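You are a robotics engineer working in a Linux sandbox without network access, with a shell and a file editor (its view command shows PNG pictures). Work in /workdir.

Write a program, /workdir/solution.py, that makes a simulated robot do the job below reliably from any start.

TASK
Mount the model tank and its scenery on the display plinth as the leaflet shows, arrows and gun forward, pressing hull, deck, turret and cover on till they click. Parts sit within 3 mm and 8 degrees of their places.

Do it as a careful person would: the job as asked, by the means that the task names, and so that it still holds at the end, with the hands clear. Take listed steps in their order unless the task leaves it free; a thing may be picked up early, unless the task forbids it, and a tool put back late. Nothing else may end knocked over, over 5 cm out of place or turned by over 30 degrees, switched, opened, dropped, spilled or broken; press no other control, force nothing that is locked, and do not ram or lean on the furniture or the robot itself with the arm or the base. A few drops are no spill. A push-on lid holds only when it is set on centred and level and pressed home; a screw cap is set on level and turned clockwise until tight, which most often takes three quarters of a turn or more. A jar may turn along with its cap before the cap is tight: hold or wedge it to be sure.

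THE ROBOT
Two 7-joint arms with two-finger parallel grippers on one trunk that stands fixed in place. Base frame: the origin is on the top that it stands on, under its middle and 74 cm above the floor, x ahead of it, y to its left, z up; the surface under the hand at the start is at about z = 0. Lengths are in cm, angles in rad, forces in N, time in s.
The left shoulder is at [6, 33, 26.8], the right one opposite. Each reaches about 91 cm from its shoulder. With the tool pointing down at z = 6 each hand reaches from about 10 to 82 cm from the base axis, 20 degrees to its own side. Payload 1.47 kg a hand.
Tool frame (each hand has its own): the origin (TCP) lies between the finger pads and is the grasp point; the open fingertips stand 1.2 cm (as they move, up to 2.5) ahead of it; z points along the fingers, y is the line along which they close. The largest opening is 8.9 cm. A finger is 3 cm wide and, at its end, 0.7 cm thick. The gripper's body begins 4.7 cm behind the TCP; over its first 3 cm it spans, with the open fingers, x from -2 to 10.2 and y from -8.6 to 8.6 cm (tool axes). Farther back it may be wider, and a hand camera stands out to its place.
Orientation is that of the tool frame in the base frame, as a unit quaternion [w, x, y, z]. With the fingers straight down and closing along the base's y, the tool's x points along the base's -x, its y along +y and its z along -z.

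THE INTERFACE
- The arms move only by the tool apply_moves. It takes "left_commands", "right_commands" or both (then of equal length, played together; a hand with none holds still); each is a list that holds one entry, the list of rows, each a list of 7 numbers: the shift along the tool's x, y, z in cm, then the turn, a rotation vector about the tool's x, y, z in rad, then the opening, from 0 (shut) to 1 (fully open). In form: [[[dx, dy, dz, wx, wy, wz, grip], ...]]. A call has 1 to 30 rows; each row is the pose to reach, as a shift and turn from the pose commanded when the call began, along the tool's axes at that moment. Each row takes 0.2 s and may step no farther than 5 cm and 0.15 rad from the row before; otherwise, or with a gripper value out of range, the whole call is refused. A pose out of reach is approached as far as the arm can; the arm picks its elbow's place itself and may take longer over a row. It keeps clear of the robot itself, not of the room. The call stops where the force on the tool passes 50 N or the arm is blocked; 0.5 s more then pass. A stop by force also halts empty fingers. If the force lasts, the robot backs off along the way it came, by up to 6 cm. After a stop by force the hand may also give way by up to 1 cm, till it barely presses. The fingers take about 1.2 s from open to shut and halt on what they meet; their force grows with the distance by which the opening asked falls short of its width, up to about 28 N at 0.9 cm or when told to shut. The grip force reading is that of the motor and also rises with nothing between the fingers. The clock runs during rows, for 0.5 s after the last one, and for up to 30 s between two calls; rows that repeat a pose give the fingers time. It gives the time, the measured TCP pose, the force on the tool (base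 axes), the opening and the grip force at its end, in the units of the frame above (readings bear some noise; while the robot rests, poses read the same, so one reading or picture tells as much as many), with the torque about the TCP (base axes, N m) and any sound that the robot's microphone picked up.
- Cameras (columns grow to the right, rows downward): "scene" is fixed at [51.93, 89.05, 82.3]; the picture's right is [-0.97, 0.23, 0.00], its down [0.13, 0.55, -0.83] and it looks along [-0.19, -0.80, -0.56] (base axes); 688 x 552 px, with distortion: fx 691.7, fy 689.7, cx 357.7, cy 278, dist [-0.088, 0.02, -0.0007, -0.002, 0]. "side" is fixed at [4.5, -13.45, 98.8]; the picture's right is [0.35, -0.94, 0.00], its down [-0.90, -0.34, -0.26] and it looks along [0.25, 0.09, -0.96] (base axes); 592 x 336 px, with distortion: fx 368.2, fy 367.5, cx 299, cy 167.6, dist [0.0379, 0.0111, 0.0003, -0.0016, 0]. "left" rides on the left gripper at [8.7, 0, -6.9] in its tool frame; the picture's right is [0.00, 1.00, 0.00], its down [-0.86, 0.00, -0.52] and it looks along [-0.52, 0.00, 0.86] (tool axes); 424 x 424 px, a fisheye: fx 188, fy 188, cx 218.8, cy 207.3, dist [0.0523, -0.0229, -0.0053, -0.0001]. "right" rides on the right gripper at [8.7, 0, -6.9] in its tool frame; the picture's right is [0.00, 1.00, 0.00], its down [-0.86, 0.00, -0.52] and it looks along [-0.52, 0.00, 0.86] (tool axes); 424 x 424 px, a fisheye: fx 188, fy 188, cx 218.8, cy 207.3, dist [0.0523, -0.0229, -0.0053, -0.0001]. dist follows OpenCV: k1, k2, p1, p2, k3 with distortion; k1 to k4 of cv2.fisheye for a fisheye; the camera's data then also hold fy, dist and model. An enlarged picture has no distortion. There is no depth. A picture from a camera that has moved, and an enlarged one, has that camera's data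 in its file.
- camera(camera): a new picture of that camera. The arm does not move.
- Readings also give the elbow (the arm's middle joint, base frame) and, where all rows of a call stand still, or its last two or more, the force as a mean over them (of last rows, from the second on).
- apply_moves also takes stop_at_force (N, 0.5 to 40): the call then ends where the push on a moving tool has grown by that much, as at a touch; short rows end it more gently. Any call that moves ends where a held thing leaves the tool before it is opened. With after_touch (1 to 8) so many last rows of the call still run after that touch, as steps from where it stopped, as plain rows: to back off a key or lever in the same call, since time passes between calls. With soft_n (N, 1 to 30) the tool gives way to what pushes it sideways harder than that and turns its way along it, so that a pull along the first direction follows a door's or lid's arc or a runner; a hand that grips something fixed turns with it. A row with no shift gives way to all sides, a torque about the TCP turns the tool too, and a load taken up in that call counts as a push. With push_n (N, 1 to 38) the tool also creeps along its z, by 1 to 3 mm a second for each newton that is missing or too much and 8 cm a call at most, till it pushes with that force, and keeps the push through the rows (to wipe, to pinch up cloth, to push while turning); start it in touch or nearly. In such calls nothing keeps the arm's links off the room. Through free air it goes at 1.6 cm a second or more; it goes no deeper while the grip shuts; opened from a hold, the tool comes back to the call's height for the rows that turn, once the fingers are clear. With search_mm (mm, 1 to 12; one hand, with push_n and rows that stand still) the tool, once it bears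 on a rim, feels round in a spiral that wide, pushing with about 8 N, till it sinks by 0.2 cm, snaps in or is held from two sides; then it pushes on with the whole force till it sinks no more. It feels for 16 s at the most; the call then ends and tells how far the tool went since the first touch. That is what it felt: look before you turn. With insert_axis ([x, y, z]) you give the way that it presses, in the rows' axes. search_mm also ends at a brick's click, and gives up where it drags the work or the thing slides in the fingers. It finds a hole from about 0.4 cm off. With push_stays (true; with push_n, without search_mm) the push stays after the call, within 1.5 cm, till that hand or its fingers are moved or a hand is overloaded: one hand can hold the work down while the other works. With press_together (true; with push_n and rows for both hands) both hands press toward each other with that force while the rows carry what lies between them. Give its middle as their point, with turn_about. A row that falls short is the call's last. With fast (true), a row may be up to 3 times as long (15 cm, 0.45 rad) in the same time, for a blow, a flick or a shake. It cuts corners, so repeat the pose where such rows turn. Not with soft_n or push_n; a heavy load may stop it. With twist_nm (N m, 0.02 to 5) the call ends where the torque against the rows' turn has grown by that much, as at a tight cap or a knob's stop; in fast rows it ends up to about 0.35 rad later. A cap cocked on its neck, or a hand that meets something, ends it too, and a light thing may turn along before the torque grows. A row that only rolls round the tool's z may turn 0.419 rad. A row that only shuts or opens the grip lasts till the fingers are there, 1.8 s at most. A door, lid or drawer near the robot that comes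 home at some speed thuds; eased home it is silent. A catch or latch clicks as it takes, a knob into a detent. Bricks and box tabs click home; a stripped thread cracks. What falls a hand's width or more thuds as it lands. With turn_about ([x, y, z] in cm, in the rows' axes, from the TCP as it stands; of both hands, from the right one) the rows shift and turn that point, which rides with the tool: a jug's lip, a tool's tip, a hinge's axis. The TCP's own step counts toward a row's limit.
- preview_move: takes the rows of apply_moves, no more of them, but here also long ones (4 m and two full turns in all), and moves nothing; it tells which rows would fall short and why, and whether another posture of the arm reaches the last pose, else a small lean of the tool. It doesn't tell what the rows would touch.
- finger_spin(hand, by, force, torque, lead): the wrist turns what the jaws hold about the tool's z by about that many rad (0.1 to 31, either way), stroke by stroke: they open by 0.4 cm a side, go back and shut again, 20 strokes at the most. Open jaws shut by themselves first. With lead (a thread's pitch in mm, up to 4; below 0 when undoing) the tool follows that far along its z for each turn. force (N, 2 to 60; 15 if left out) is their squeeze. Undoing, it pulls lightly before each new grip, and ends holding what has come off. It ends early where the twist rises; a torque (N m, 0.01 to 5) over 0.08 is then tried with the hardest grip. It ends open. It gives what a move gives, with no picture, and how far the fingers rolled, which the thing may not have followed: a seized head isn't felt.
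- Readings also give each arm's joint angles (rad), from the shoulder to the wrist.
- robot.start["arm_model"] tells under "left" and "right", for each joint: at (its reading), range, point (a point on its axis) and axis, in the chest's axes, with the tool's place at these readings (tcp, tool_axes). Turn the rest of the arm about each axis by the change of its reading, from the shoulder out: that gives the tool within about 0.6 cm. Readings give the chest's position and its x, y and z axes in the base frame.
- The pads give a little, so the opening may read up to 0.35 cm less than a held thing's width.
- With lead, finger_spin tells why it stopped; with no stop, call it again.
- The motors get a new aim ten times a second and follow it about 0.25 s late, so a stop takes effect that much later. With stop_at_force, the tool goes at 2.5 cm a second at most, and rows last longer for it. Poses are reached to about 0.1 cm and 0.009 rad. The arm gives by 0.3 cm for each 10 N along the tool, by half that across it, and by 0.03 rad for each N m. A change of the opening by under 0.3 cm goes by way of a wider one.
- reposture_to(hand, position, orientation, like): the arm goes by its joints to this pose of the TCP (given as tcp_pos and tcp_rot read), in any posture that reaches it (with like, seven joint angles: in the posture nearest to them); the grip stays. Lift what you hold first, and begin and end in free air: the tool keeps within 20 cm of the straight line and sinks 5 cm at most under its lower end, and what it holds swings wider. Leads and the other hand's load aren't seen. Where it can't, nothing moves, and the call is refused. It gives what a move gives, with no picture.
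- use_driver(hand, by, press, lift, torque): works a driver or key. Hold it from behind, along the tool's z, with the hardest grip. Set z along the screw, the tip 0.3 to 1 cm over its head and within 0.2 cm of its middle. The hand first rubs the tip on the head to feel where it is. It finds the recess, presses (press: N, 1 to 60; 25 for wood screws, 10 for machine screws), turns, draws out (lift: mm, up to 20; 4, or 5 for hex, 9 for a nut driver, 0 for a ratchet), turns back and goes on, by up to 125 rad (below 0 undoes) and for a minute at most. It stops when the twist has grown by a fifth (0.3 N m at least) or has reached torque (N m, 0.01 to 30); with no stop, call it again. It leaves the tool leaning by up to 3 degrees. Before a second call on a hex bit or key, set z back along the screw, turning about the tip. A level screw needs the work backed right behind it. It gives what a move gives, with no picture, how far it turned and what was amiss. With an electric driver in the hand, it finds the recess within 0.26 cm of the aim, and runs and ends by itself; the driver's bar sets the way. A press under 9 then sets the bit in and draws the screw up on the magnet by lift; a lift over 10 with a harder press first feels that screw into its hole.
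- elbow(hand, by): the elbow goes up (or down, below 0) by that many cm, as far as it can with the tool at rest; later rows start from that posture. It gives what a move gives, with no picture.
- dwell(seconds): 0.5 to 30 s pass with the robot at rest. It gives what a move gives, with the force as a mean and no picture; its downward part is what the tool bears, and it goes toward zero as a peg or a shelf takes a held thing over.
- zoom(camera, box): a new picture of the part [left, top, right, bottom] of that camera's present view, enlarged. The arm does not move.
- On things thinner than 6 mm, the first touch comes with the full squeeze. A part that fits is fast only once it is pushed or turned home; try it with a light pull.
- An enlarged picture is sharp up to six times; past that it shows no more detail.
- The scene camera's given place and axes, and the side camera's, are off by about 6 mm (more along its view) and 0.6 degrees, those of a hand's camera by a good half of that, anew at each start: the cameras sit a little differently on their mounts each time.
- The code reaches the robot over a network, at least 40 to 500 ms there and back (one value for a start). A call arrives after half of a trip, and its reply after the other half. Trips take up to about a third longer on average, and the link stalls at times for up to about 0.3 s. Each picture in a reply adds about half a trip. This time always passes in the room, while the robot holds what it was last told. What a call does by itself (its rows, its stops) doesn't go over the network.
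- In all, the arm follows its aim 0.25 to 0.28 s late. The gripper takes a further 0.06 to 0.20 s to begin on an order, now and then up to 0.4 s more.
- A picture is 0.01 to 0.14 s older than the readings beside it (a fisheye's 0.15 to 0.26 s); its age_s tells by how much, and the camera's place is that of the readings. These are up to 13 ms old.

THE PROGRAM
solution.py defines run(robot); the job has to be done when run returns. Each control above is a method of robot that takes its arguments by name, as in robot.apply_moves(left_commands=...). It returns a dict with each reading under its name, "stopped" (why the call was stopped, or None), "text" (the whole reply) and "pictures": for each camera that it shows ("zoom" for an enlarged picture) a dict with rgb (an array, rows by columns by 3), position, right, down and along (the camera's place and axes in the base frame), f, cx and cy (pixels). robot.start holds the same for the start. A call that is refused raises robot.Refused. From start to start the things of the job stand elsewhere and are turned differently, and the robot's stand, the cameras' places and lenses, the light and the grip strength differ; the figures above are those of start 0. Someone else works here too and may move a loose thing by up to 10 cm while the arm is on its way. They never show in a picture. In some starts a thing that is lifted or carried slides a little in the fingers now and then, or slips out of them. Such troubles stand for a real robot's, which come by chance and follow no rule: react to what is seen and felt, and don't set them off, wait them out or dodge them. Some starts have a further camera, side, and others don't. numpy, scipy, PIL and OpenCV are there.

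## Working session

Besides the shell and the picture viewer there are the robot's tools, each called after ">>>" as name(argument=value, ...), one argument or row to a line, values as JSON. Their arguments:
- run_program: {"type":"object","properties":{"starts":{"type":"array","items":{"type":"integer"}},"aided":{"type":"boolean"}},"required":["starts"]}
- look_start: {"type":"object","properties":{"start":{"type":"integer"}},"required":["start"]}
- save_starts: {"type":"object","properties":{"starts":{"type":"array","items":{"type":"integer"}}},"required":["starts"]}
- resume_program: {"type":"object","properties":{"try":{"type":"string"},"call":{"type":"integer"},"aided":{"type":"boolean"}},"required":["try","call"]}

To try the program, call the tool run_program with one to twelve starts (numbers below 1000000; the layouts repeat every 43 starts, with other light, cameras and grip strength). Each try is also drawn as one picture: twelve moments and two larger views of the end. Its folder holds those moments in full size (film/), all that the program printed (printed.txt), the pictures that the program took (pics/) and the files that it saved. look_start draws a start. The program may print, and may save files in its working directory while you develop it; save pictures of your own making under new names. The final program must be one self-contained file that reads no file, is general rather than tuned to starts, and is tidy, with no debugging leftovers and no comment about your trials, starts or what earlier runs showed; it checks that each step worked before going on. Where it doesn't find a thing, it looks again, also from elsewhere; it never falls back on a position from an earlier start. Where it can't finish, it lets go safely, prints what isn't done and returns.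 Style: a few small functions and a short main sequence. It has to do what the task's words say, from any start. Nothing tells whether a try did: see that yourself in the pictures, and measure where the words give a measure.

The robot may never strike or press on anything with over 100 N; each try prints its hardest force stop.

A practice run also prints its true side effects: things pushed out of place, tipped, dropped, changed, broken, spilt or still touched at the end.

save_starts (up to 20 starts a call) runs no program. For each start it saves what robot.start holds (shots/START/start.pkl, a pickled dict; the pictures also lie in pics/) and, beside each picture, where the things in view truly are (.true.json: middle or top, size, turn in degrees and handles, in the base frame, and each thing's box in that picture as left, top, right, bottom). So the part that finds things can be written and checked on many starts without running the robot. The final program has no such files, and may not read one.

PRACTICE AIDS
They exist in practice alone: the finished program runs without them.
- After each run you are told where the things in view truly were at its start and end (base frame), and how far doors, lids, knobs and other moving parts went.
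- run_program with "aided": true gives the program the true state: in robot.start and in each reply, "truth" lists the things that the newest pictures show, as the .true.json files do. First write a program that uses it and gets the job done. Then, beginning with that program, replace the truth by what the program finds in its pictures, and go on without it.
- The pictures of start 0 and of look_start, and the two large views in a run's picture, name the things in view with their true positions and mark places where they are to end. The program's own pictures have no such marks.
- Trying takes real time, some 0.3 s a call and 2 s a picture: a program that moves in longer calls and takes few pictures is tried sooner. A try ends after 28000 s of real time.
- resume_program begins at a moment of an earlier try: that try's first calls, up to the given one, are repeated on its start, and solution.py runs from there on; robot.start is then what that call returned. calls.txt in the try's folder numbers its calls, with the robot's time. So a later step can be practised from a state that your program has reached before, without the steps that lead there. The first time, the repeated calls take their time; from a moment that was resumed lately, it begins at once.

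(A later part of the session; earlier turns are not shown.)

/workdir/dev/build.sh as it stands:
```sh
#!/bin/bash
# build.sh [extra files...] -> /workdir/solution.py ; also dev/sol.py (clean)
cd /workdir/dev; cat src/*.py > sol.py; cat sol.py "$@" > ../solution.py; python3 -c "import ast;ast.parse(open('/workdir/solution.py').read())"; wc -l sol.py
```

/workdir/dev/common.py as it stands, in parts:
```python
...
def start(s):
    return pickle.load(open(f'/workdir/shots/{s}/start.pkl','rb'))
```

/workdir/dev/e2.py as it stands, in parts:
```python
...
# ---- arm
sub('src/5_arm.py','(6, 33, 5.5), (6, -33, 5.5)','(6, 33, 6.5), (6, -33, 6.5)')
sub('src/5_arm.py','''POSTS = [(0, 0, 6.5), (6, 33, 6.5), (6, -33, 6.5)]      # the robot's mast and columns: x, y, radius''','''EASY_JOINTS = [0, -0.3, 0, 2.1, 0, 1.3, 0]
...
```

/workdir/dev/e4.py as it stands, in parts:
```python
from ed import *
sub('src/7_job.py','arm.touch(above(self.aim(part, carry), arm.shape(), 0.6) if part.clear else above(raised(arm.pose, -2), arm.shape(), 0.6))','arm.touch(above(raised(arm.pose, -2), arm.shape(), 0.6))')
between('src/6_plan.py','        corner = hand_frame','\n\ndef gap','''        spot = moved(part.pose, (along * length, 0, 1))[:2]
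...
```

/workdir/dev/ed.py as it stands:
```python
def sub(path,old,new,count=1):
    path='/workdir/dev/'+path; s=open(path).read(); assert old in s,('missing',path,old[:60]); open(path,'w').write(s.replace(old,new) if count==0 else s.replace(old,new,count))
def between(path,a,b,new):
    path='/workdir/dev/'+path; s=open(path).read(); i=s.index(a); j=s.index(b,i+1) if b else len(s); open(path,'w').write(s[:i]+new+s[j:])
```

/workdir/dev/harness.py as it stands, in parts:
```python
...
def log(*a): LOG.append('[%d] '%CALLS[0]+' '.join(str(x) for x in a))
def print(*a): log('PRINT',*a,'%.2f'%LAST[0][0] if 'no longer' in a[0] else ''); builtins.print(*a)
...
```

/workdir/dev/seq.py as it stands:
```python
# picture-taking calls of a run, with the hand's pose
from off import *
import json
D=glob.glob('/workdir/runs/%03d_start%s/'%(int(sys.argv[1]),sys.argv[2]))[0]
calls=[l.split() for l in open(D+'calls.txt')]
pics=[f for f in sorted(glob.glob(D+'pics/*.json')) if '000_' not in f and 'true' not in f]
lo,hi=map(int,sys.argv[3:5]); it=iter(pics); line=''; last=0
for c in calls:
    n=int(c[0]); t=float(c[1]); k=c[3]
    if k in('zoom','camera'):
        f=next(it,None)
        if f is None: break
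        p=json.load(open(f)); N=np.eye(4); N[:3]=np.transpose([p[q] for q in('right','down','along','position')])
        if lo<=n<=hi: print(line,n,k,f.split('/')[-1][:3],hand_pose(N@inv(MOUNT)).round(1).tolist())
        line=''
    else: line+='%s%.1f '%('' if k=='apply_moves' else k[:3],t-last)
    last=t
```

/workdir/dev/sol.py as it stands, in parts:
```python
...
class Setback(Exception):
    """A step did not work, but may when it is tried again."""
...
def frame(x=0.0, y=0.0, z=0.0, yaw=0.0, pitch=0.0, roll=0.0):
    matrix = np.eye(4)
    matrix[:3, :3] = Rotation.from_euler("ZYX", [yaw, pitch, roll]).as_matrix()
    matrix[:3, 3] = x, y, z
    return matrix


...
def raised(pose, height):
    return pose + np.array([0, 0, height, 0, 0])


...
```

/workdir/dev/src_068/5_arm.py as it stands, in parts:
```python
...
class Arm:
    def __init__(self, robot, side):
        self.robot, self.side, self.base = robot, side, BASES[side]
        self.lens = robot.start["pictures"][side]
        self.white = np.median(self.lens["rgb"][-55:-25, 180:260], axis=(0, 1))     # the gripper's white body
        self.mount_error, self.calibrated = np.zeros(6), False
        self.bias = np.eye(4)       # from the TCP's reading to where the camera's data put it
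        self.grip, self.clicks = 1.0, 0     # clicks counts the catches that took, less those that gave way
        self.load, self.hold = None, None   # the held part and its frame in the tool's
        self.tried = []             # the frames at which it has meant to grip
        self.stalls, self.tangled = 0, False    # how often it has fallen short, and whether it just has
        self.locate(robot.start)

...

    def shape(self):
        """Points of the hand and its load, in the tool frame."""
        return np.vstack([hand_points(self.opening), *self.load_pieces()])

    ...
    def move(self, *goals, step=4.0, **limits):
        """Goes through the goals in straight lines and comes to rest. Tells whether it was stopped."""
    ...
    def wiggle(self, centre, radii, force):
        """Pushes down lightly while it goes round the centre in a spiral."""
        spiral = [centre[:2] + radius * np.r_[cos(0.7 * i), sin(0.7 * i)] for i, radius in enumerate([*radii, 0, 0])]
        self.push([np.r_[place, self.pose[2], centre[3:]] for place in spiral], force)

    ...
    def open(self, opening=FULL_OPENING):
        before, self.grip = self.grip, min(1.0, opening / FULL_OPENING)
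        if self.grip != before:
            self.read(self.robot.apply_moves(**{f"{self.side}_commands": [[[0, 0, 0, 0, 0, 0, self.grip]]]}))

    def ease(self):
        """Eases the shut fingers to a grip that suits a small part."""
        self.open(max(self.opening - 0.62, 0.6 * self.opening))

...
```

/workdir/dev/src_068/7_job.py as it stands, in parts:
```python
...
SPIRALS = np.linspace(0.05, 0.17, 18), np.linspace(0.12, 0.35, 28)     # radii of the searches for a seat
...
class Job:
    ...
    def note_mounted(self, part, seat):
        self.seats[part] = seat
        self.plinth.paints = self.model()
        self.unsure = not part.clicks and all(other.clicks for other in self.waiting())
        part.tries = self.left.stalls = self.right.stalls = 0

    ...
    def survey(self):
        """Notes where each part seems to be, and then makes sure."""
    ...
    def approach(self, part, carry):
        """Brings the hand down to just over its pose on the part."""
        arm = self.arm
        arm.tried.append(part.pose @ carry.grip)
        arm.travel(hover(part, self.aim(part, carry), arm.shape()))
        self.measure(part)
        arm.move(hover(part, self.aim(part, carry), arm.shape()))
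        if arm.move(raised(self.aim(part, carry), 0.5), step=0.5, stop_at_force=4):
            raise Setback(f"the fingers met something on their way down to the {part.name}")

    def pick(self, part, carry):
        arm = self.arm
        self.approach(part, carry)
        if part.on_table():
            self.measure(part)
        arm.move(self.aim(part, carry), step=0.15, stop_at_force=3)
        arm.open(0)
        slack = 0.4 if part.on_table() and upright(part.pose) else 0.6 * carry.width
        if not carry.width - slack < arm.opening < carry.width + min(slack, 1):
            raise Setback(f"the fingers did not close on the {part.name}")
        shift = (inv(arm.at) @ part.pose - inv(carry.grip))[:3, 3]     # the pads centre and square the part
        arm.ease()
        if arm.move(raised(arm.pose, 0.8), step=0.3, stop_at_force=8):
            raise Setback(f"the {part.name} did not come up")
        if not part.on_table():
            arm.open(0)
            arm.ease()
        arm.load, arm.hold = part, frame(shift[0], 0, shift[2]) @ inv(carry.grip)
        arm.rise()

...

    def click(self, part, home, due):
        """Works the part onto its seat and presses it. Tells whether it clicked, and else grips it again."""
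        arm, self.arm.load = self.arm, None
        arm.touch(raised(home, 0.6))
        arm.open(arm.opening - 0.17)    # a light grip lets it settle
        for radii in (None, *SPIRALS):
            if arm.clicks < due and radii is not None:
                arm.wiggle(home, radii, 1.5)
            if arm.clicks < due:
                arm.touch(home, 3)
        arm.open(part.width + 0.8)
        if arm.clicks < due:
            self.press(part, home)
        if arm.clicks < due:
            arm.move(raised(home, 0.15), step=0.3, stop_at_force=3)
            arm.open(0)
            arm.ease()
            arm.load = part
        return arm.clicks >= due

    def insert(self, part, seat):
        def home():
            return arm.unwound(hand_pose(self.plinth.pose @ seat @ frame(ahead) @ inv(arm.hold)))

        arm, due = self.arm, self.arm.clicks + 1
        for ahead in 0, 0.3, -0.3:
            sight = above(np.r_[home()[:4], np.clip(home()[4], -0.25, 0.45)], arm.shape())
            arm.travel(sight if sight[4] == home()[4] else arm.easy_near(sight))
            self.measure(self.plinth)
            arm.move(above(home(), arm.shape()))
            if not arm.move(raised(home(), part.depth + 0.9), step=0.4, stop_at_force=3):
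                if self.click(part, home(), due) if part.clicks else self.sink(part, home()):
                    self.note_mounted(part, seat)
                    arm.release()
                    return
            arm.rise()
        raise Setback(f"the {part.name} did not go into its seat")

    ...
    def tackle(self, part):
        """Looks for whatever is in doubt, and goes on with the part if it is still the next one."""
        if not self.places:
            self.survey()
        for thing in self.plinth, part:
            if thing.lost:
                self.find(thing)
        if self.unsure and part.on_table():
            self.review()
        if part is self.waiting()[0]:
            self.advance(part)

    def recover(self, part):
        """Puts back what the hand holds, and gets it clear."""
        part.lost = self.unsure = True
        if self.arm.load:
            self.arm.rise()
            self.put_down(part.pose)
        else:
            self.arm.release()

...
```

>>> resume_program(
  try="070_start1067",
  call=217,
)

```text
start 1067: the program ran to its end; ended at 449 s after 0 calls; force stops 0; side effects: dc deck is still touched; picture: runs/072_start1067/film.png
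truly, at the start (base frame, cm): display plinth middle [20.7, -25.8, 1.2], turned -63.0 degrees; miniature brick wall middle [41.8, -28.7, 1.2], turned -161.0 degrees; name plate middle [46.1, -48.1, 1.0], turned 100.0 degrees; miniature fir tree middle [49.2, -17.8, 2.1], turned -51.0 degrees; miniature oil drums middle [33.3, -30.2, 0.9], turned -153.0 degrees; tracked lower hull middle [17.3, -45.8, 0.9], turned 108.0 degrees; model deck middle [31.2, -49.9, 0.5], turned 77.0 degrees; model turret middle [13.4, -55.3, 0.7], turned 2.0 degrees; clear display cover middle [33.6, -6.9, 2.9], turned -92.0 degrees; toy tank carton middle [67.0, 9.1, 15.0], turned -92.0 degrees; toy tank carton middle [67.0, 9.5, 5.0], turned -89.0 degrees; display case leaflet middle [63.9, -27.5, 13.3], turned -90.0 degrees; commander figure middle [45.0, 26.0, 1.7], turned -90.0 degrees; turret roof middle [36.5, 25.1, 0.8], turned -84.0 degrees; toy turret middle [27.0, 25.1, 1.0], turned -95.0 degrees
truly, at the end (base frame, cm): display plinth middle [20.9, -25.9, 1.2], turned -63.0 degrees; miniature brick wall middle [19.1, -18.8, 2.5], turned 117.0 degrees; name plate middle [16.2, -20.5, 2.3], turned -63.0 degrees; miniature fir tree middle [25.7, -32.6, 3.4], turned -173.0 degrees; miniature oil drums middle [23.3, -33.6, 2.2], turned 117.0 degrees; tracked lower hull middle [21.2, -26.6, 2.7], turned -63.0 degrees; model deck middle [21.2, -26.6, 4.1], turned -63.0 degrees; model turret middle [13.4, -55.3, 0.7], turned 2.0 degrees; clear display cover middle [33.6, -6.9, 2.9], turned -92.0 degrees; display case leaflet middle [63.9, -27.5, 13.3], turned -90.0 degrees; toy tank leaflet middle [63.9, 45.5, 13.3], turned -90.0 degrees
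time_s: 449.0
right_tcp_pos: [21.23, -26.61, 6.87]
right_tcp_rot: [-0.099, 0.836, -0.515, -0.161]
right_force: [0.3, 0.3, -0.7]
right_torque: [0.03, 0.0, -0.02]
right_width: 3.96
right_finger_force: 3.8
right_joint angles: [-0.066, -0.785, 0.087, 3.164, 0.478, 0.998, 0.784]
right_elbow: [-10.82, -31.49, 51.23]
right hand out of reach, approached as far as the arm can: row 5 (row 5: the arm would meet the robot's body; short by 0.3 cm and 0.0 rad)
right joints allow a turn about the tool's z of: [0.0, -3.84]
```

```bash
cd /workdir/dev; ./build.sh; md5sum ../solution.py; cat harness.py
```

```text
1298 sol.py
210b90965740ff2b43ab7f388d38fadb  ../solution.py


# ================================================================ DEV HARNESS
import pickle, time, traceback, builtins
TN={'plinth':'display plinth','wall':'miniature brick wall','name plate':'name plate','drums':'miniature oil drums','tree':'miniature fir tree','hull':'tracked lower hull','deck':'model deck','turret':'model turret','cover':'clear display cover'}
TRUTH={}; PICS=[]; LOG=[]; CALLS=[0]; JOB=[]; TAG=['']; AIDED=[0]
np.set_printoptions(precision=3,suppress=True,linewidth=200)
def log(*a): LOG.append('[%d] '%CALLS[0]+' '.join(str(x) for x in a))
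def print(*a): log('PRINT',*a,'%.2f'%LAST[0][0] if 'no longer' in a[0] else ''); builtins.print(*a)
def true_pose(name):
    t=TRUTH.get(TN[name])
    if t is None: return None
    return frame(*t['centre'][:2],max(0,t['foot_top_z'][0]) if t['foot_top_z'][0]>.3 else 0,np.radians(t['yaw']))@frame({'hull':.08,'turret':2.9}.get(name,0))
def brief(T): return None if T is None else np.r_[T[:3,3],np.degrees(Rotation.from_matrix(T[:3,:3]).as_euler('ZYX'))].round(2)
def tr(name):
    t=TRUTH.get(TN[name]); return None if t is None else (t['centre'],t['yaw'],t['tilt'],t['foot_top_z'])
class Spy:
    def __init__(s,robot):
        s.last=dict(robot.start); s.robot=robot; s.start=robot.start; s.Refused=robot.Refused; s.note(robot.start)
    def note(s,o):
        for t in o.get('truth') or []:
            old=TRUTH.get(t['name']); held=[TN[a.load.name] for j in JOB for a in j.arms if a.load]
            if old and t['name'] in TN.values() and t['name'] not in held and (norm(np.subtract(old['centre'],t['centre']))>.19): (t['name']==TN['plinth'] or not any(TN[p.name]==t['name'] for j in JOB for p in j.seats)) and log('MOVED',t['name'],old['centre'],old['yaw'],'->',t['centre'],t['yaw'],t['tilt'])
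            TRUTH[t['name']]=t
    def __getattr__(s,name):
        def call(**kw):
            o=getattr(s.robot,name)(**kw)
            if name=='preview_move':
                if 'every row' not in o['text']: log('preview',list(kw)[0][:5],o['text'][28:110].replace('\n',' '))
                return o
            CALLS[0]+=1; s.note(o); s.last.update(o)
            for sd in ('left','right'):
                if sd+'_commands' in kw and o[sd+'_elbow'][2]<34: log('WARN elbow',sd,o[sd+'_elbow'],o[sd+'_tcp_pos'],o[sd+'_joint angles'])
            if 'leant' in o['text']: log('WARN',[l for l in o['text'].split('\n') if 'leant' in l])
            side=next((k.split('_')[0] for k in kw if k.endswith('_commands')),None)
            if side and (o['stopped'] and 'force on the tool changed' not in o['stopped'] or o.get('heard') and o['heard']!='snap' or any('out of reach' in k for k in o) or VERBOSE):
                log('  ',side,np.array(o[side+'_tcp_pos']),'F',o[side+'_force'],'w',o[side+'_width'],str(o['stopped'])[:70],'HEARD '+str(o['heard']) if o.get('heard') else '',['SHORT' for k in o if 'out of reach' in k] or '')
            return o
        return call
VERBOSE=False
def wrap_method(cls,name,after=None,before=None):
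    f=getattr(cls,name)
    def g(self,*a,**k):
        if before: before(self,*a,**k)
        r=f(self,*a,**k)
        if after: after(self,r,*a,**k)
        return r
    setattr(cls,name,g)
def keep(arm,view,*a,**k):
    p=dict(view.picture); p['rgb']=cv2.imencode('.png',p['rgb'])[1]
    st=[f.name for f in traceback.extract_stack() if f.name not in('g','keep','run','<module>')][-4:]
    PICS.append(dict(pic=p,side=arm.side,call=CALLS[0],opening=arm.opening,truth=dict(TRUTH),err=arm.mount_error,load=arm.load and arm.load.name,hold=arm.hold,stack=st,tag=TAG[0],poses={q.name:q.pose for q in JOB[0].kit}))
wrap_method(Arm,'look',keep)
wrap_method(Job,'__init__',lambda j,r,*a:JOB.append(j))
wrap_method(Job,'calibrate',lambda j,r:log('calibrated',j.arm.side,j.arm.mount_error,err(j.plinth)))
wrap_method(Job,'work_on',lambda j,r,p:p in j.seats and (AIDED[0] and j.arm.look(moved(j.others(None)[p],p.points)),log('DONE',p.name,rel(p))) or not r and log('GAVE UP',p.name,tr(p.name)),lambda j,p,*a:TAG[0]!=p.name and (TAG.__setitem__(0,p.name),log('=====',p.name,'t',getattr(j.right.robot,'last',{}).get('time_s') if CALLS[0] else 0)))
wrap_method(Job,'drag',lambda j,r,p,c:log('DRAGGED',brief(c.goal)[:3],tr(p.name)))
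wrap_method(Job,'in_seat',lambda j,r,p:(not r or LAST[0][0]<.6) and log('WARN in_seat',p.name,'%.2f'%LAST[0][0],rel(p)))
wrap_method(Arm,'untangle',lambda a,r:log('WARN untangled',a.side))
def err(p,pose=None):
    t=true_pose(p.name); pose=p.pose if pose is None else pose
    if t is None: return brief(pose).tolist()
    if tr(p.name)[2]>5 or not upright(pose): return brief(level_under(p,pose))[:4].tolist(),'up' if upright(pose) else 'lying',tr(p.name)
    return 'err',brief(inv(t)@pose)[:4].tolist()
wrap_method(Job,'inspect',lambda j,r,p,pl:log('inspect',p.name,pl.round(0),'%.2f'%r[0],'LOW' if r[0]<p.par else '',err(p,r[1])))
LAST=[0]
_matches=matches
def matches(*a):
    for x in _matches(*a): LAST[0]=x; yield x
wrap_method(Job,'measure',lambda j,r,p:log('measure',p.name,'%.2f'%LAST[0][0],'fit moved %.2f'%norm((p.pose-LAST[0][1])[:2,3]),err(p)))
wrap_method(Job,'choose',lambda j,r,p,c,l:log('choose',l,r and (j.arm.side,hand_pose(p.pose@r.grip).round(2).tolist(),hand_pose(r.goal@r.grip).round(2).tolist(),round(j.ranked(p,p.pose,[r])[0][0],1))))
wrap_method(Job,'pick',lambda j,r,p,c:log('picked w',j.arm.opening,j.arm.robot.last[j.arm.side+'_finger_force'],round(j.arm.grip*8.9,2)))
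wrap_method(Job,'put_down',lambda j,r,g:log('put_down',brief(g),tr(TAG[0])))
wrap_method(Arm,'touch',lambda a,r,g,f=0:log('   touch %.2f'%r,a.robot.last[a.side+'_force'],a.clicks,rel(next(p for p in JOB[0].kit if p.name==TAG[0]))))
wrap_method(Arm,'wiggle',lambda a,r,g,rr,f:log('   wiggle %d %.2f'%(len(rr),a.at[2,3]-g[2]),a.clicks))
wrap_method(Job,'press',lambda j,r,p,h:log('PRESSED',p.name,j.arm.clicks,rel(p)))
def rel(p):
    if true_pose('plinth') is None or true_pose(p.name) is None: return ''
    return 'off',(brief(inv(true_pose('plinth')@frame(*p.seat))@true_pose(p.name))[:4]).tolist(),'tilt',tr(p.name)[2]
HELD={}
def after_play(arm,r,poses,**k):
    if arm.load and TN[arm.load.name] in TRUTH:
        t=TRUTH[TN[arm.load.name]]; p=np.r_[moved(inv(arm.at),t['centre']),t['tilt']]
        old=HELD.get(id(arm.load))
        if old is None or old[1]!=GRASPS[0] or abs(p-old[0])[:3].max()>.17 or abs(p-old[0])[3]>1:
            if old is not None and old[1]==GRASPS[0]: log('SLID',arm.load.name,(p-old[0]).round(2),'hand tilt %.2f'%arm.pose[4],'z %.1f'%arm.pose[2],'tilt',t['tilt'])
            HELD[id(arm.load)]=(p,GRASPS[0])
    if r and 'stop_at_force' in k and 'touch' not in [f.name for f in traceback.extract_stack()]: log('WARN guard',(arm.at[:3,3]-poses[-1][:3]).round(2),k['stop_at_force'],'F',arm.robot.last[arm.side+'_force'])
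GRASPS=[0]
def after_open(arm,r,w=9):
    if 'click'==traceback.extract_stack()[-3].name and w<arm.opening-.05: log('light grip',arm.robot.last[arm.side+'_finger_force'])
    if w==0:
        GRASPS[0]+=1
        for q in JOB[0].kit:
            t=TRUTH.get(TN[q.name])
            if t: HELD[id(q)]=(np.r_[moved(inv(arm.at),t['centre']),t['tilt']],GRASPS[0])
wrap_method(Arm,'play',after_play); wrap_method(Arm,'open',after_open)
_run=run
def run(robot):
    t=time.time(); c=time.process_time(); AIDED[0]='truth' in robot.start
    try: _run(Spy(robot))
    except Exception: log('CRASH',traceback.format_exc()); builtins.print('CRASH')
    finally:
        log('END real %.0f cpu %.0f pics %d'%(time.time()-t,time.process_time()-c,len(PICS)))
        open('log.txt','w').write('\n'.join(LOG)+'\n'); pickle.dump(PICS,open('views.pkl','wb'))
```

```bash
cd /workdir; for r in 048 049 050 051 052 054 058 059 061 068 070; do echo -n "$r n=$(ls -d runs/${r}_* | wc -l): "; grep -l "fell short" runs/${r}_*/printed.txt | while read f; do s=$(echo $f | sed 's/.*start//; s#/.*##'); echo -n "$s(L$((s%43)) x$(grep -c 'fell short' $f)) "; done; echo; done; cat > solution.py <<'E'
def run(robot):
    print("\n".join(l for l in robot.start["text"].splitlines() if not l.startswith(("left","chest")))[:1200])
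E
sed -n 233,245p runs/070_start1067/calls.txt; grep -h "HEARD" runs/0[45]*/log.txt | sed 's/.*HEARD//' | sort | uniq -c | sort -rn | head; grep -h " touch " runs/05*/log.txt | awk '{print $7}' | sort | uniq -c
```

```text
048 n=8: 1(L1 x1) 10(L10 x1) 
049 n=12: 110(L24 x2) 111(L25 x1) 
050 n=5: 110(L24 x1) 
051 n=12: 110(L24 x2) 191(L19 x1) 193(L21 x3) 196(L24 x1) 
052 n=12: 239(L24 x2) 
054 n=12: 
058 n=12: 1013(L24 x1) 
059 n=12: 
061 n=12: 
068 n=12: 1053(L21 x1) 1056(L24 x1) 
070 n=12: 1067(L35 x1) 
233 487.8 s zoom
234 489.1 s apply_moves
235 491.4 s apply_moves
236 493.2 s apply_moves
237 494.6 s apply_moves
238 496.8 s apply_moves
239 499.1 s apply_moves
240 500.5 s apply_moves
241 501.9 s apply_moves
242 503.6 s apply_moves
243 508.6 s apply_moves
244 511.9 s apply_moves
245 513.1 s apply_moves
      5  thud 
      1  snap 
    562 0
     43 1
     47 2
     69 3
     25 4
```

>>> resume_program(
  try="070_start1067",
  call=237,
)

```text
start 1067: the program ran to its end; ended at 495 s after 0 calls; force stops 0; side effects: dc deck is still touched; picture: runs/073_start1067/film.png
truly, at the start (base frame, cm): display plinth middle [20.7, -25.8, 1.2], turned -63.0 degrees; miniature brick wall middle [41.8, -28.7, 1.2], turned -161.0 degrees; name plate middle [46.1, -48.1, 1.0], turned 100.0 degrees; miniature fir tree middle [49.2, -17.8, 2.1], turned -51.0 degrees; miniature oil drums middle [33.3, -30.2, 0.9], turned -153.0 degrees; tracked lower hull middle [17.3, -45.8, 0.9], turned 108.0 degrees; model deck middle [31.2, -49.9, 0.5], turned 77.0 degrees; model turret middle [13.4, -55.3, 0.7], turned 2.0 degrees; clear display cover middle [33.6, -6.9, 2.9], turned -92.0 degrees; toy tank carton middle [67.0, 9.1, 15.0], turned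 -92.0 degrees; toy tank carton middle [67.0, 9.5, 5.0], turned -89.0 degrees; display case leaflet middle [63.9, -27.5, 13.3], turned -90.0 degrees; commander figure middle [45.0, 26.0, 1.7], turned -90.0 degrees; turret roof middle [36.5, 25.1, 0.8], turned -84.0 degrees; toy turret middle [27.0, 25.1, 1.0], turned -95.0 degrees
truly, at the end (base frame, cm): display plinth middle [20.9, -25.9, 1.2], turned -63.0 degrees; miniature brick wall middle [19.1, -18.8, 2.5], turned 117.0 degrees; name plate middle [16.2, -20.5, 2.3], turned -63.0 degrees; miniature fir tree middle [25.7, -32.6, 3.4], turned -173.0 degrees; miniature oil drums middle [23.3, -33.6, 2.2], turned 117.0 degrees; tracked lower hull middle [21.2, -26.6, 2.7], turned -63.0 degrees; model deck middle [21.2, -26.7, 3.9], turned -64.0 degrees; model turret middle [13.4, -55.3, 0.7], turned 2.0 degrees; clear display cover middle [33.6, -6.9, 2.9], turned -92.0 degrees; display case leaflet middle [63.9, -27.5, 13.3], turned -90.0 degrees; toy tank leaflet middle [63.9, 45.5, 13.3], turned -90.0 degrees
time_s: 494.6
right_tcp_pos: [21.3, -26.77, 6.64]
right_tcp_rot: [-0.162, 0.511, 0.838, 0.097]
right_force: [0.6, 0.0, -0.2]
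right_mean force: [-0.03, 0.03, 0.2]
right_torque: [-0.01, 0.0, -0.01]
right_width: 3.94
right_finger_force: 28.4
right_joint angles: [0.534, -0.965, -0.913, 3.161, -0.464, 0.977, -1.758]
right_elbow: [-11.15, -48.17, 46.27]
right joints allow a turn about the tool's z of: [4.538, -0.873]
```

```bash
cd /workdir/dev; ./build.sh; python3 seq.py 68 1053 180 330; echo; python3 seq.py 68 1056 100 260
```

```text
1298 sol.py
12.3 pre0.2 4.8 6.8  180 zoom 216 [22.3, -39.1, 9.6, -0.2, -0.2]
1.5 3.0 1.9 1.9 0.9 1.7 1.4 1.4 1.8 2.7 4.5 5.6 1.1 2.0 1.5 5.7  197 camera 235 [27.1, -46.7, 26.9, 1.6, -0.0]
4.0  199 zoom 237 [27.0, -41.2, 27.0, 1.6, -0.0]
2.8  201 zoom 239 [26.9, -28.1, 26.9, 1.6, -0.0]
4.8  203 zoom 241 [27.0, -42.7, 27.0, 1.6, -0.0]
 204 zoom 242 [27.0, -42.7, 27.0, 1.6, -0.0]
2.3 pre0.1 6.7 1.3 6.5  210 zoom 249 [27.2, -41.6, 10.2, -1.7, -0.4]
1.5 3.6  213 zoom 252 [27.4, -41.5, 4.2, -1.6, -0.4]
2.1 1.2 1.4 1.7 2.1 2.7  220 zoom 259 [22.2, -42.1, 11.3, -1.8, -0.3]
1.7 3.5 1.2 4.6 1.9 2.3 4.8 1.2 1.1 1.9 1.3 pre0.2 3.9  234 zoom 274 [49.3, -48.1, 10.1, -2.7, 0.0]
1.5 3.7  237 zoom 277 [49.3, -47.7, 3.6, -2.7, -0.0]
2.1 1.3 1.4 1.7 2.1 6.7 2.6  245 zoom 286 [24.6, -24.4, 10.8, 1.4, 0.0]
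1.5 3.4 1.3 5.6 2.0 1.4 rep2.4 6.1 6.4 4.5 6.2 1.0 2.1 1.9 6.7 3.2  262 camera 305 [27.0, -61.8, 26.9, 1.6, 0.0]
4.4  264 zoom 307 [27.0, -64.4, 27.0, 1.6, 0.0]
4.0  266 zoom 309 [26.9, -40.3, 26.9, 1.6, -0.0]
6.1  268 zoom 311 [27.0, -42.7, 27.0, 1.6, -0.0]
 269 zoom 312 [27.0, -42.7, 27.0, 1.6, -0.0]
 270 zoom 313 [27.0, -42.7, 27.0, 1.6, -0.0]
2.0 pre0.2 6.6 2.5 6.7  276 zoom 320 [49.1, -48.1, 10.3, -2.7, -0.2]
1.5 3.7  279 zoom 323 [49.2, -48.0, 4.0, -2.7, -0.2]
2.1 1.4 1.4 1.7 2.1 6.6 2.7  287 zoom 331 [24.6, -24.6, 10.8, 1.4, -0.2]
1.5 3.4 1.3 5.4 1.9 2.1 4.7 1.4 1.3 1.8 1.5 pre0.2 2.6  301 zoom 346 [42.9, -13.2, 10.1, 1.6, -0.2]
1.4 3.7  304 zoom 349 [42.6, -13.3, 3.9, 1.6, -0.2]
2.1 1.5 1.4 1.7 2.1 5.0  311 zoom 357 [22.2, -23.8, 10.8, -0.2, -0.2]
1.4 3.5 1.3 4.2 1.9 2.5 4.7 1.3 1.2 1.9 1.9 5.7  324 zoom 371 [27.1, -42.6, 26.9, 1.6, 0.0]
 325 zoom 372 [27.1, -42.6, 26.9, 1.6, 0.0]
 326 zoom 373 [27.1, -42.6, 26.9, 1.6, 0.0]
 327 zoom 374 [27.1, -42.6, 26.9, 1.6, 0.0]
 328 zoom 375 [27.1, -42.6, 26.9, 1.6, 0.0]

2.4 1.7 1.6 1.9 2.3 2.9  105 zoom 131 [23.1, -15.5, 10.5, 1.6, 0.0]
1.8 3.7 1.5 5.6 2.1 2.7 4.9 1.7 1.8 2.2 6.9 1.1 pre0.4 7.0 1.5 6.9  122 zoom 152 [26.7, -23.3, 10.2, 2.7, 0.0]
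pre0.6 4.3  125 zoom 155 [33.6, -22.6, 14.0, -2.0, 0.0]
pre0.6 4.3  128 zoom 158 [24.2, -21.3, 10.3, -1.2, -0.0]
pre0.6 4.1  131 zoom 162 [26.7, -24.9, 13.7, -0.4, 0.0]
pre0.6 2.9  134 zoom 165 [24.4, -13.5, 13.9, -0.4, 0.0]
pre0.6 4.3  137 zoom 168 [26.9, -24.1, 10.1, 1.1, 0.0]
2.6 pre0.4 4.1  141 zoom 173 [14.3, 20.5, 10.0, 1.1, 0.4]
1.8 3.9  144 zoom 176 [14.1, 20.9, 4.3, 1.1, 0.4]
2.4 1.7 1.7 1.8 2.4 6.5  151 zoom 184 [23.3, -30.1, 11.1, -1.6, 0.4]
1.8 3.7 1.5 5.2 2.1 2.6 4.9 1.9 1.7 2.1 1.6 1.5 1.5 1.1 rep2.5 4.1 2.3 6.6  170 camera 205 [27.0, -24.8, 27.1, 1.6, -0.0]
4.3  172 zoom 207 [26.9, -12.0, 26.9, 1.6, -0.0]
3.1  174 zoom 209 [27.1, 1.0, 27.1, 1.6, 0.0]
6.0  176 zoom 212 [27.1, -33.0, 26.9, 1.6, 0.0]
 177 zoom 213 [27.1, -33.0, 26.9, 1.6, 0.0]
 178 zoom 214 [27.1, -33.0, 26.9, 1.6, 0.0]
 179 zoom 215 [27.1, -33.0, 26.9, 1.6, 0.0]
2.3 pre0.5 2.9 6.9  184 zoom 220 [32.5, -12.2, 10.0, 1.0, 0.0]
1.8 3.9  187 zoom 223 [32.4, -12.2, 3.7, 1.0, -0.0]
2.4 1.7 1.6 1.9 2.4 4.0  194 zoom 231 [25.5, -30.4, 10.6, -0.0, 0.0]
1.8 5.1 1.5 5.7 2.1 4.8 1.3 2.1 2.3 elb1.8 5.9  206 zoom 244 [27.1, -32.9, 26.9, 1.6, -0.0]
 207 zoom 245 [27.1, -32.9, 26.9, 1.6, -0.0]
 208 zoom 246 [27.1, -32.9, 26.9, 1.6, -0.0]
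 209 zoom 247 [27.1, -32.9, 26.9, 1.6, -0.0]
 210 zoom 248 [27.1, -32.9, 26.9, 1.6, -0.0]
1.9 pre0.3 4.8 6.9  215 zoom 254 [0.5, -17.1, 10.1, 2.6, -0.2]
1.9 3.9  218 zoom 257 [0.1, -17.2, 3.7, 2.6, -0.2]
2.5 2.2 1.1 1.9 2.3 6.9 2.9  226 zoom 266 [24.5, -23.3, 10.6, -1.6, -0.2]
1.8 4.3 4.7 1.1 2.8 1.7 1.3 2.1 1.7 pre0.4 elb2.5 6.9 1.9  240 zoom 281 [12.4, -21.9, 10.2, 1.7, -0.4]
1.9 3.9  243 zoom 284 [12.4, -21.8, 3.7, 1.7, -0.4]
2.5 1.6 1.1 1.9 2.4 elb1.8 2.9  251 zoom 293 [24.7, -23.2, 11.3, 1.6, -0.3]
```

```bash
cd /workdir; cat > solution.py <<'E'
def run(robot):
    print("\n".join(l for l in robot.start["text"].splitlines() if not l.startswith(("left","chest")))[:1200])
E
```

```text
(no output)
```

>>> resume_program(
  try="070_start1067",
  call=239,
)

```text
start 1067: the program ran to its end; ended at 499 s after 0 calls; force stops 0; side effects: dc deck is still touched; picture: runs/074_start1067/film.png
truly, at the start (base frame, cm): display plinth middle [20.7, -25.8, 1.2], turned -63.0 degrees; miniature brick wall middle [41.8, -28.7, 1.2], turned -161.0 degrees; name plate middle [46.1, -48.1, 1.0], turned 100.0 degrees; miniature fir tree middle [49.2, -17.8, 2.1], turned -51.0 degrees; miniature oil drums middle [33.3, -30.2, 0.9], turned -153.0 degrees; tracked lower hull middle [17.3, -45.8, 0.9], turned 108.0 degrees; model deck middle [31.2, -49.9, 0.5], turned 77.0 degrees; model turret middle [13.4, -55.3, 0.7], turned 2.0 degrees; clear display cover middle [33.6, -6.9, 2.9], turned -92.0 degrees; toy tank carton middle [67.0, 9.1, 15.0], turned -92.0 degrees; toy tank carton middle [67.0, 9.5, 5.0], turned -89.0 degrees; display case leaflet middle [63.9, -27.5, 13.3], turned -90.0 degrees; commander figure middle [45.0,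 26.0, 1.7], turned -90.0 degrees; turret roof middle [36.5, 25.1, 0.8], turned -84.0 degrees; toy turret middle [27.0, 25.1, 1.0], turned -95.0 degrees
truly, at the end (base frame, cm): display plinth middle [20.8, -25.9, 2.0], turned -63.0 degrees; miniature brick wall middle [19.1, -18.8, 3.2], turned 117.0 degrees; name plate middle [16.1, -20.6, 3.0], turned -63.0 degrees; miniature fir tree middle [25.6, -32.6, 4.2], turned -173.0 degrees; miniature oil drums middle [23.3, -33.6, 3.0], turned 117.0 degrees; tracked lower hull middle [21.2, -26.7, 3.5], turned -63.0 degrees; model deck middle [21.2, -26.6, 4.6], turned -63.0 degrees; model turret middle [13.4, -55.3, 0.7], turned 2.0 degrees; clear display cover middle [33.6, -6.9, 2.9], turned -92.0 degrees; display case leaflet middle [63.9, -27.5, 13.3], turned -90.0 degrees; toy tank leaflet middle [63.9, 45.5, 13.3], turned -90.0 degrees
time_s: 499.1
right_tcp_pos: [21.27, -26.75, 7.33]
right_tcp_rot: [-0.161, 0.512, 0.839, 0.096]
right_force: [0.7, 0.0, -4.3]
right_mean force: [-0.02, 0.03, -3.76]
right_torque: [-0.04, -0.02, -0.01]
right_width: 3.94
right_finger_force: 17.7
right_joint angles: [0.529, -1.004, -0.887, 3.154, -0.447, 1.021, -1.747]
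right_elbow: [-11.75, -48.37, 45.57]
right joints allow a turn about the tool's z of: [4.538, -0.873]
```

>>> resume_program(
  try="070_start1067",
  call=238,
)

```text
start 1067: the program ran to its end; ended at 497 s after 0 calls; force stops 0; side effects: dc deck is still touched; picture: runs/075_start1067/film.png
truly, at the start (base frame, cm): display plinth middle [20.7, -25.8, 1.2], turned -63.0 degrees; miniature brick wall middle [41.8, -28.7, 1.2], turned -161.0 degrees; name plate middle [46.1, -48.1, 1.0], turned 100.0 degrees; miniature fir tree middle [49.2, -17.8, 2.1], turned -51.0 degrees; miniature oil drums middle [33.3, -30.2, 0.9], turned -153.0 degrees; tracked lower hull middle [17.3, -45.8, 0.9], turned 108.0 degrees; model deck middle [31.2, -49.9, 0.5], turned 77.0 degrees; model turret middle [13.4, -55.3, 0.7], turned 2.0 degrees; clear display cover middle [33.6, -6.9, 2.9], turned -92.0 degrees; toy tank carton middle [67.0, 9.1, 15.0], turned -92.0 degrees; toy tank carton middle [67.0, 9.5, 5.0], turned -89.0 degrees; display case leaflet middle [63.9, -27.5, 13.3], turned -90.0 degrees; commander figure middle [45.0, 26.0, 1.7], turned -90.0 degrees; turret roof middle [36.5, 25.1, 0.8], turned -84.0 degrees; toy turret middle [27.0, 25.1, 1.0], turned -95.0 degrees
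truly, at the end (base frame, cm): display plinth middle [20.9, -25.9, 1.2], turned -63.0 degrees; miniature brick wall middle [19.1, -18.8, 2.5], turned 117.0 degrees; name plate middle [16.2, -20.6, 2.3], turned -63.0 degrees; miniature fir tree middle [25.7, -32.6, 3.4], turned -173.0 degrees; miniature oil drums middle [23.3, -33.7, 2.2], turned 117.0 degrees; tracked lower hull middle [21.2, -26.7, 2.7], turned -63.0 degrees; model deck middle [21.2, -26.7, 3.8], turned -63.0 degrees; model turret middle [13.4, -55.3, 0.7], turned 2.0 degrees; clear display cover middle [33.6, -6.9, 2.9], turned -92.0 degrees; display case leaflet middle [63.9, -27.5, 13.3], turned -90.0 degrees; toy tank leaflet middle [63.9, 45.5, 13.3], turned -90.0 degrees
time_s: 496.8
right_tcp_pos: [21.3, -26.75, 6.52]
right_tcp_rot: [-0.162, 0.511, 0.838, 0.097]
right_force: [0.5, 0.0, -0.4]
right_mean force: [-0.18, 0.03, 0.22]
right_torque: [-0.01, 0.0, 0.0]
right_width: 3.94
right_finger_force: 17.7
right_joint angles: [0.536, -0.958, -0.916, 3.163, -0.466, 0.97, -1.759]
right_elbow: [-10.95, -48.17, 46.37]
right joints allow a turn about the tool's z of: [4.538, -0.873]
heard: snap
```

```bash
cd /workdir/dev; ./build.sh
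```

```text
1298 sol.py
```

```bash
cd /workdir/dev; cat > e1.py <<'E'
from ed import *
between('src/7_job.py','    def click(self, part, home, due):','    def insert(','''    def click(self, part, home):
        """Works the part onto its seat and presses it. Tells whether it clicked, and else grips it again."""
        arm, self.arm.load = self.arm, None
        with suppress(Setback):             # an arm that falls short here may still reach to press
            arm.touch(raised(home, 0.6))
            arm.open(arm.opening - 0.17)    # a light grip lets it settle
            for radii in (None, *SPIRALS):
                if not arm.clicked() and radii is not None:
                    arm.wiggle(home, radii, 1.5)
                if not arm.clicked():
                    arm.touch(home, 3)
        arm.open(part.width + 0.8)
        if not arm.clicked():
            self.press(part, home)
        if not arm.clicked():
            arm.move(raised(home, 0.15), step=0.3, stop_at_force=3)
            arm.open(0)
            arm.ease()
            arm.load = part
        return arm.clicked()

''')
sub('src/7_job.py','        arm, due = self.arm, self.arm.clicks + 1\n','        arm = self.arm\n')
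sub('src/7_job.py','self.click(part, home(), due)','self.click(part, home())')
sub('src/7_job.py','''        if arm.move(raised(arm.pose, 0.8), step=0.3, stop_at_force=8):
            raise Setback(f"the {part.name} did not come up")''','''        if arm.clicked() or arm.move(raised(arm.pose, 0.8), step=0.3, stop_at_force=8):
            raise Setback(f"the {part.name} is held fast")''')
sub('src/7_job.py','''        if not self.places:
            self.survey()
''','''        self.left.clicks = self.right.clicks = 0
        if not self.places:
            self.survey()
''')
sub('src/7_job.py','''        """Puts back what the hand holds, and gets it clear."""
        part.lost''','''        """Puts back what the hand holds, unless that has clicked home after all, and gets the hand clear."""
        if part.clicks and self.arm.clicked():
            self.note_mounted(part, frame(*part.seat))
            self.arm.load = None
        part.lost''')
sub('src/5_arm.py','''    def shape(self):''','''    def clicked(self):
        return self.clicks > 0

    def shape(self):''')
sub('src/5_arm.py','# clicks counts the catches that took, less those that gave way','# clicks counts the catches that took in this try, less those that gave way')
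E
python3 e1.py; cat drop.py; cat > rest.py <<'E'


# ---- stress: MODE 0 = the arm "falls short" just over the seat; MODE 1 = the press does too, so the part is left resting there
import os
DONE = {}
_touch, _press = Arm.touch, Job.press
def touch(self, goal, force=1.5):
    if force == 3 and TAG[0] not in DONE:
        DONE[TAG[0]] = np.random.default_rng(int.from_bytes(os.urandom(4), 'big')).random() < 0.75
        self.move(raised(goal, 0.33), step=0.05, stop_at_force=1.5)
        self.tangled = True
        log('WARN forced short', TAG[0], DONE[TAG[0]])
        raise Setback("forced")
    return _touch(self, goal, force)
def press(self, part, home):
    if DONE.get(part.name):
        DONE[part.name] = False
        raise Setback("forced " + part.name)
    _press(self, part, home)
Arm.touch, Job.press = touch, press
E
./build.sh harness.py rest.py
```

```text
# deliberate drops (practice only)
import random
RNG=random.Random(); DROPPED=set()
_insert=Job.insert
def insert(job,part,seat):
    arm=job.arm
    if LAY[0] not in DROPS: return _insert(job,part,seat)
    if not DROPPED: RNG.seed(str(job.robot.start['right_tcp_pos'])+str(job.robot.start['left_force'])); DROPPED.update({p.name for p in job.kit}-set(VICTIMS(RNG)))
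    if part.name not in DROPPED:
        DROPPED.add(part.name)
        R=arm.route(arm.pose,above(arm.unwound(hand_pose(job.plinth.pose@seat@inv(arm.hold))),arm.shape()),arm.shape())
        k=RNG.choice(KS); poses=[arm.pose]
        for g in R[:k]:
            ch=g-poses[-1]; c=int(max(norm(ch[:3])/4,norm(ch[3:])/.13))+1; poses.extend(np.linspace(poses[-1],g,c+1)[1:])
        if len(poses)>8: arm.move(*poses[1:-7]); poses=poses[-8:]
        rows=arm.rows(poses[1:]+poses[-1:]*2)
        for r in list(rows.values())[0][0][-5:]: r[6]=min(1,(arm.opening+1.5)/8.9)
        arm.read(arm.robot.apply_moves(**rows)); arm.track(poses[-1]); arm.open(0); log('DROP',part.name,k); arm.move(arm.pose)
    return _insert(job,part,seat)
Job.insert=insert
1306 sol.py
```

>>> run_program(
  starts=[35,21,29,4],
  aided=true,
)

```text
start 35: the program ran to its end; ended at 1549 s after 719 calls; force stops 0; side effects: none; picture: runs/076_start35/film.png
truly, at the start (base frame, cm): display plinth middle [20.7, -25.8, 1.2], turned -63.0 degrees; miniature brick wall middle [41.8, -28.7, 1.2], turned -161.0 degrees; name plate middle [46.1, -48.1, 1.0], turned 100.0 degrees; miniature fir tree middle [49.2, -17.8, 2.1], turned -51.0 degrees; miniature oil drums middle [33.3, -30.2, 0.9], turned -153.0 degrees; tracked lower hull middle [17.3, -45.8, 0.9], turned 108.0 degrees; model deck middle [31.2, -49.9, 0.5], turned 77.0 degrees; model turret middle [13.5, -55.3, 0.7], turned 2.0 degrees; clear display cover middle [33.6, -6.9, 2.9], turned -92.0 degrees; toy tank carton middle [67.0, 9.1, 15.0], turned -92.0 degrees; toy tank carton middle [67.0, 9.5, 5.0], turned -89.0 degrees; display case leaflet middle [63.9, -27.5, 13.3], turned -90.0 degrees; commander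 figure middle [45.0, 26.0, 1.7], turned -90.0 degrees; turret roof middle [36.5, 25.1, 0.8], turned -84.0 degrees; toy turret middle [27.0, 25.1, 1.0], turned -95.0 degrees
truly, at the end (base frame, cm): display plinth middle [20.6, -25.9, 1.2], turned -63.0 degrees; miniature brick wall middle [18.8, -18.8, 2.5], turned 117.0 degrees; name plate middle [15.9, -20.6, 2.3], turned 117.0 degrees; miniature fir tree middle [25.5, -32.5, 3.4], turned -167.0 degrees; miniature oil drums middle [23.2, -33.6, 2.2], turned 117.0 degrees; tracked lower hull middle [21.0, -26.6, 2.7], turned -63.0 degrees; model deck middle [21.0, -26.6, 3.8], turned -63.0 degrees; model turret middle [19.6, -23.8, 5.2], turned -62.0 degrees; clear display cover middle [33.6, -6.9, 2.9], turned -92.0 degrees; toy tank leaflet middle [63.9, 45.5, 13.3], turned -90.0 degrees
Setback: forced deck.
Setback: forced turret.
Setback: the turret did not turn up in any view.
Setback: the turret did not turn up in any view.
Setback: the turret did not turn up in any view.
Setback: the turret did not turn up in any view.
Setback: the turret did not turn up in any view.
Setback: the turret did not turn up in any view.
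Setback: the turret did not turn up in any view.
Setback: the turret did not turn up in any view.
Setback: the turret did not turn up in any view.
Setback: the turret did not turn up in any view.
Setback: the turret did not turn up in any view.
Setback: the turret did not turn up in any view.
Setback: the turret did not turn up in any view.
Not mounted: turret, cover.

start 21: the program ran to its end; ended at 1657 s after 719 calls; force stops 0; side effects: none; picture: runs/076_start21/film.png
truly, at the start (base frame, cm): display plinth middle [21.9, -31.7, 1.2], turned 79.0 degrees; miniature brick wall middle [43.1, -44.9, 1.2], turned -57.0 degrees; name plate middle [24.3, -52.6, 1.0], turned -169.0 degrees; miniature fir tree middle [42.7, -13.2, 2.1], turned 115.0 degrees; miniature oil drums middle [49.2, -47.8, 0.9], turned -155.0 degrees; tracked lower hull middle [12.9, -50.8, 0.9], turned 57.0 degrees; model deck middle [36.4, -33.1, 0.5], turned 79.0 degrees; model turret middle [32.4, -48.3, 0.7], turned -85.0 degrees; clear display cover middle [33.4, -9.0, 2.9], turned -89.0 degrees; toy tank carton middle [67.0, 9.1, 15.0], turned -92.0 degrees; toy tank carton middle [67.0, 9.5, 5.0], turned -89.0 degrees; display case leaflet middle [63.6, -26.8, 13.3], turned -89.0 degrees; commander figure middle [45.0, 26.0, 1.7], turned -90.0 degrees; turret roof middle [36.5, 25.1, 0.8], turned -84.0 degrees
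truly, at the end (base frame, cm): display plinth middle [22.1, -31.7, 1.2], turned 79.0 degrees; miniature brick wall middle [19.0, -38.4, 2.5], turned 79.0 degrees; name plate middle [22.4, -38.8, 2.3], turned 79.0 degrees; miniature fir tree middle [22.4, -23.5, 3.4], turned -175.0 degrees; miniature oil drums middle [24.9, -24.1, 2.2], turned 79.0 degrees; tracked lower hull middle [22.2, -30.9, 2.7], turned 79.0 degrees; model deck middle [22.2, -30.9, 3.8], turned 79.0 degrees; model turret middle [21.6, -33.9, 4.7], turned 78.0 degrees; clear display cover middle [33.4, -9.0, 2.9], turned -89.0 degrees; toy tank leaflet middle [63.9, 45.5, 13.3], turned -90.0 degrees
Setback: the hull slipped out of the fingers.
Setback: forced hull.
Setback: forced turret.
Setback: the turret did not turn up in any view.
Setback: the turret did not turn up in any view.
Setback: the turret did not turn up in any view.
Setback: the turret did not turn up in any view.
Setback: the turret did not turn up in any view.
Setback: the turret did not turn up in any view.
Setback: the turret did not turn up in any view.
Setback: the turret did not turn up in any view.
Setback: the turret did not turn up in any view.
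Setback: the turret did not turn up in any view.
Setback: the turret did not turn up in any view.
Setback: the turret did not turn up in any view.
Setback: the turret did not turn up in any view.
Not mounted: turret, cover.

start 29: the program ran to its end; ended at 1902 s after 787 calls; force stops 0; side effects: none; picture: runs/076_start29/film.png
truly, at the start (base frame, cm): display plinth middle [30.6, -10.9, 1.2], turned -90.0 degrees; miniature brick wall middle [22.5, -1.7, 1.2], turned 95.0 degrees; name plate middle [46.1, 11.1, 1.0], turned 117.0 degrees; miniature fir tree middle [17.2, -22.2, 2.1], turned -71.0 degrees; miniature oil drums middle [46.5, -22.1, 0.9], turned -34.0 degrees; tracked lower hull middle [25.4, -30.7, 0.9], turned 130.0 degrees; model deck middle [35.2, -32.9, 0.5], turned -107.0 degrees; model turret middle [41.2, -17.3, 0.7], turned 86.0 degrees; clear display cover middle [27.3, 12.6, 2.9], turned 169.0 degrees; toy tank carton middle [67.0, 29.1, 15.0], turned -92.0 degrees; display case leaflet middle [64.5, -16.9, 13.3], turned -91.0 degrees; toy tank carton middle [67.0, 29.5, 5.0], turned -89.0 degrees; commander figure middle [45.0, 46.0, 1.7], turned -90.0 degrees; turret roof middle [36.6, 45.1, 0.8], turned -84.0 degrees
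truly, at the end (base frame, cm): display plinth middle [30.6, -10.9, 1.2], turned -90.0 degrees; miniature brick wall middle [32.2, -3.6, 2.5], turned 90.0 degrees; name plate middle [28.8, -4.0, 2.3], turned 90.0 degrees; miniature fir tree middle [32.0, -18.9, 3.4], turned -100.0 degrees; miniature oil drums middle [29.4, -18.9, 2.2], turned -90.0 degrees; tracked lower hull middle [30.6, -11.7, 2.7], turned -89.0 degrees; model deck middle [30.6, -11.7, 3.8], turned -89.0 degrees; model turret middle [30.6, -8.6, 4.7], turned -90.0 degrees; clear display cover middle [27.3, 12.6, 2.9], turned 169.0 degrees; toy tank carton middle [67.0, 29.1, 15.0], turned -92.0 degrees; commander figure middle [45.0, 46.0, 1.7], turned -90.0 degrees
Setback: forced hull.
Setback: the hull did not show at the expected place.
Setback: forced deck.
Setback: forced turret.
Setback: the turret did not turn up in any view.
Setback: the turret did not turn up in any view.
Setback: the turret did not turn up in any view.
Setback: the turret did not turn up in any view.
Setback: the turret did not turn up in any view.
Setback: the turret did not turn up in any view.
Setback: the turret did not turn up in any view.
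Setback: the turret did not show at the expected place.
Setback: the turret did not turn up in any view.
Setback: the turret did not turn up in any view.
Setback: the turret did not turn up in any view.
Setback: the turret did not turn up in any view.
Setback: the turret did not turn up in any view.
Not mounted: turret, cover.

start 4: the program ran to its end; ended at 2112 s after 1046 calls; force stops 0; side effects: none; picture: runs/076_start4/film.png
truly, at the start (base frame, cm): display plinth middle [28.6, -8.7, 1.2], turned -86.0 degrees; miniature brick wall middle [25.2, 6.1, 1.2], turned -27.0 degrees; name plate middle [38.8, -9.0, 1.0], turned -17.0 degrees; miniature fir tree middle [20.9, -13.0, 2.1], turned 27.0 degrees; miniature oil drums middle [37.9, 1.6, 0.9], turned 146.0 degrees; tracked lower hull middle [19.3, -23.6, 0.9], turned 176.0 degrees; model deck middle [32.6, -26.7, 0.5], turned 171.0 degrees; model turret middle [46.2, -12.5, 0.7], turned 91.0 degrees; clear display cover middle [43.1, 19.9, 2.9], turned 5.0 degrees; toy tank carton middle [67.0, 29.1, 15.0], turned -92.0 degrees; display case leaflet middle [64.4, -6.5, 13.3], turned -90.0 degrees; toy tank carton middle [67.0, 29.5, 5.0], turned -89.0 degrees; commander figure middle [45.0, 46.0, 1.7], turned -90.0 degrees; turret roof middle [36.6, 45.1, 0.8], turned -84.0 degrees; toy turret middle [27.0, 45.1, 1.0], turned -95.0 degrees
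truly, at the end (base frame, cm): display plinth middle [28.9, -8.8, 1.2], turned -85.0 degrees; miniature brick wall middle [30.0, -1.5, 2.5], turned 95.0 degrees; name plate middle [26.6, -2.0, 2.3], turned 95.0 degrees; miniature fir tree middle [30.9, -16.7, 3.4], turned -29.0 degrees; miniature oil drums middle [28.3, -16.8, 2.2], turned -85.0 degrees; tracked lower hull middle [29.0, -9.6, 2.7], turned -85.0 degrees; model deck middle [29.0, -9.6, 3.8], turned -85.0 degrees; model turret middle [28.8, -6.5, 4.7], turned -85.0 degrees; clear display cover middle [43.1, 19.9, 2.9], turned 5.0 degrees; toy tank carton middle [67.0, 29.1, 15.0], turned -92.0 degrees; commander figure middle [45.0, 46.0, 1.7], turned -90.0 degrees
Setback: forced hull.
Setback: forced deck.
Setback: the deck did not show at the expected place.
Setback: forced turret.
Setback: the right arm was stopped on its way.
Setback: the right arm was stopped on its way.
Setback: the right arm was stopped on its way.
Setback: the right arm was stopped on its way.
Setback: the right arm was stopped on its way.
Setback: the right arm was stopped on its way.
Setback: the right arm was stopped on its way.
Setback: the right arm was stopped on its way.
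Setback: the right arm was stopped on its way.
Setback: the right arm was stopped on its way.
Setback: the right arm was stopped on its way.
Setback: the right arm was stopped on its way.
Setback: the right arm was stopped on its way.
Not mounted: turret, cover.
```

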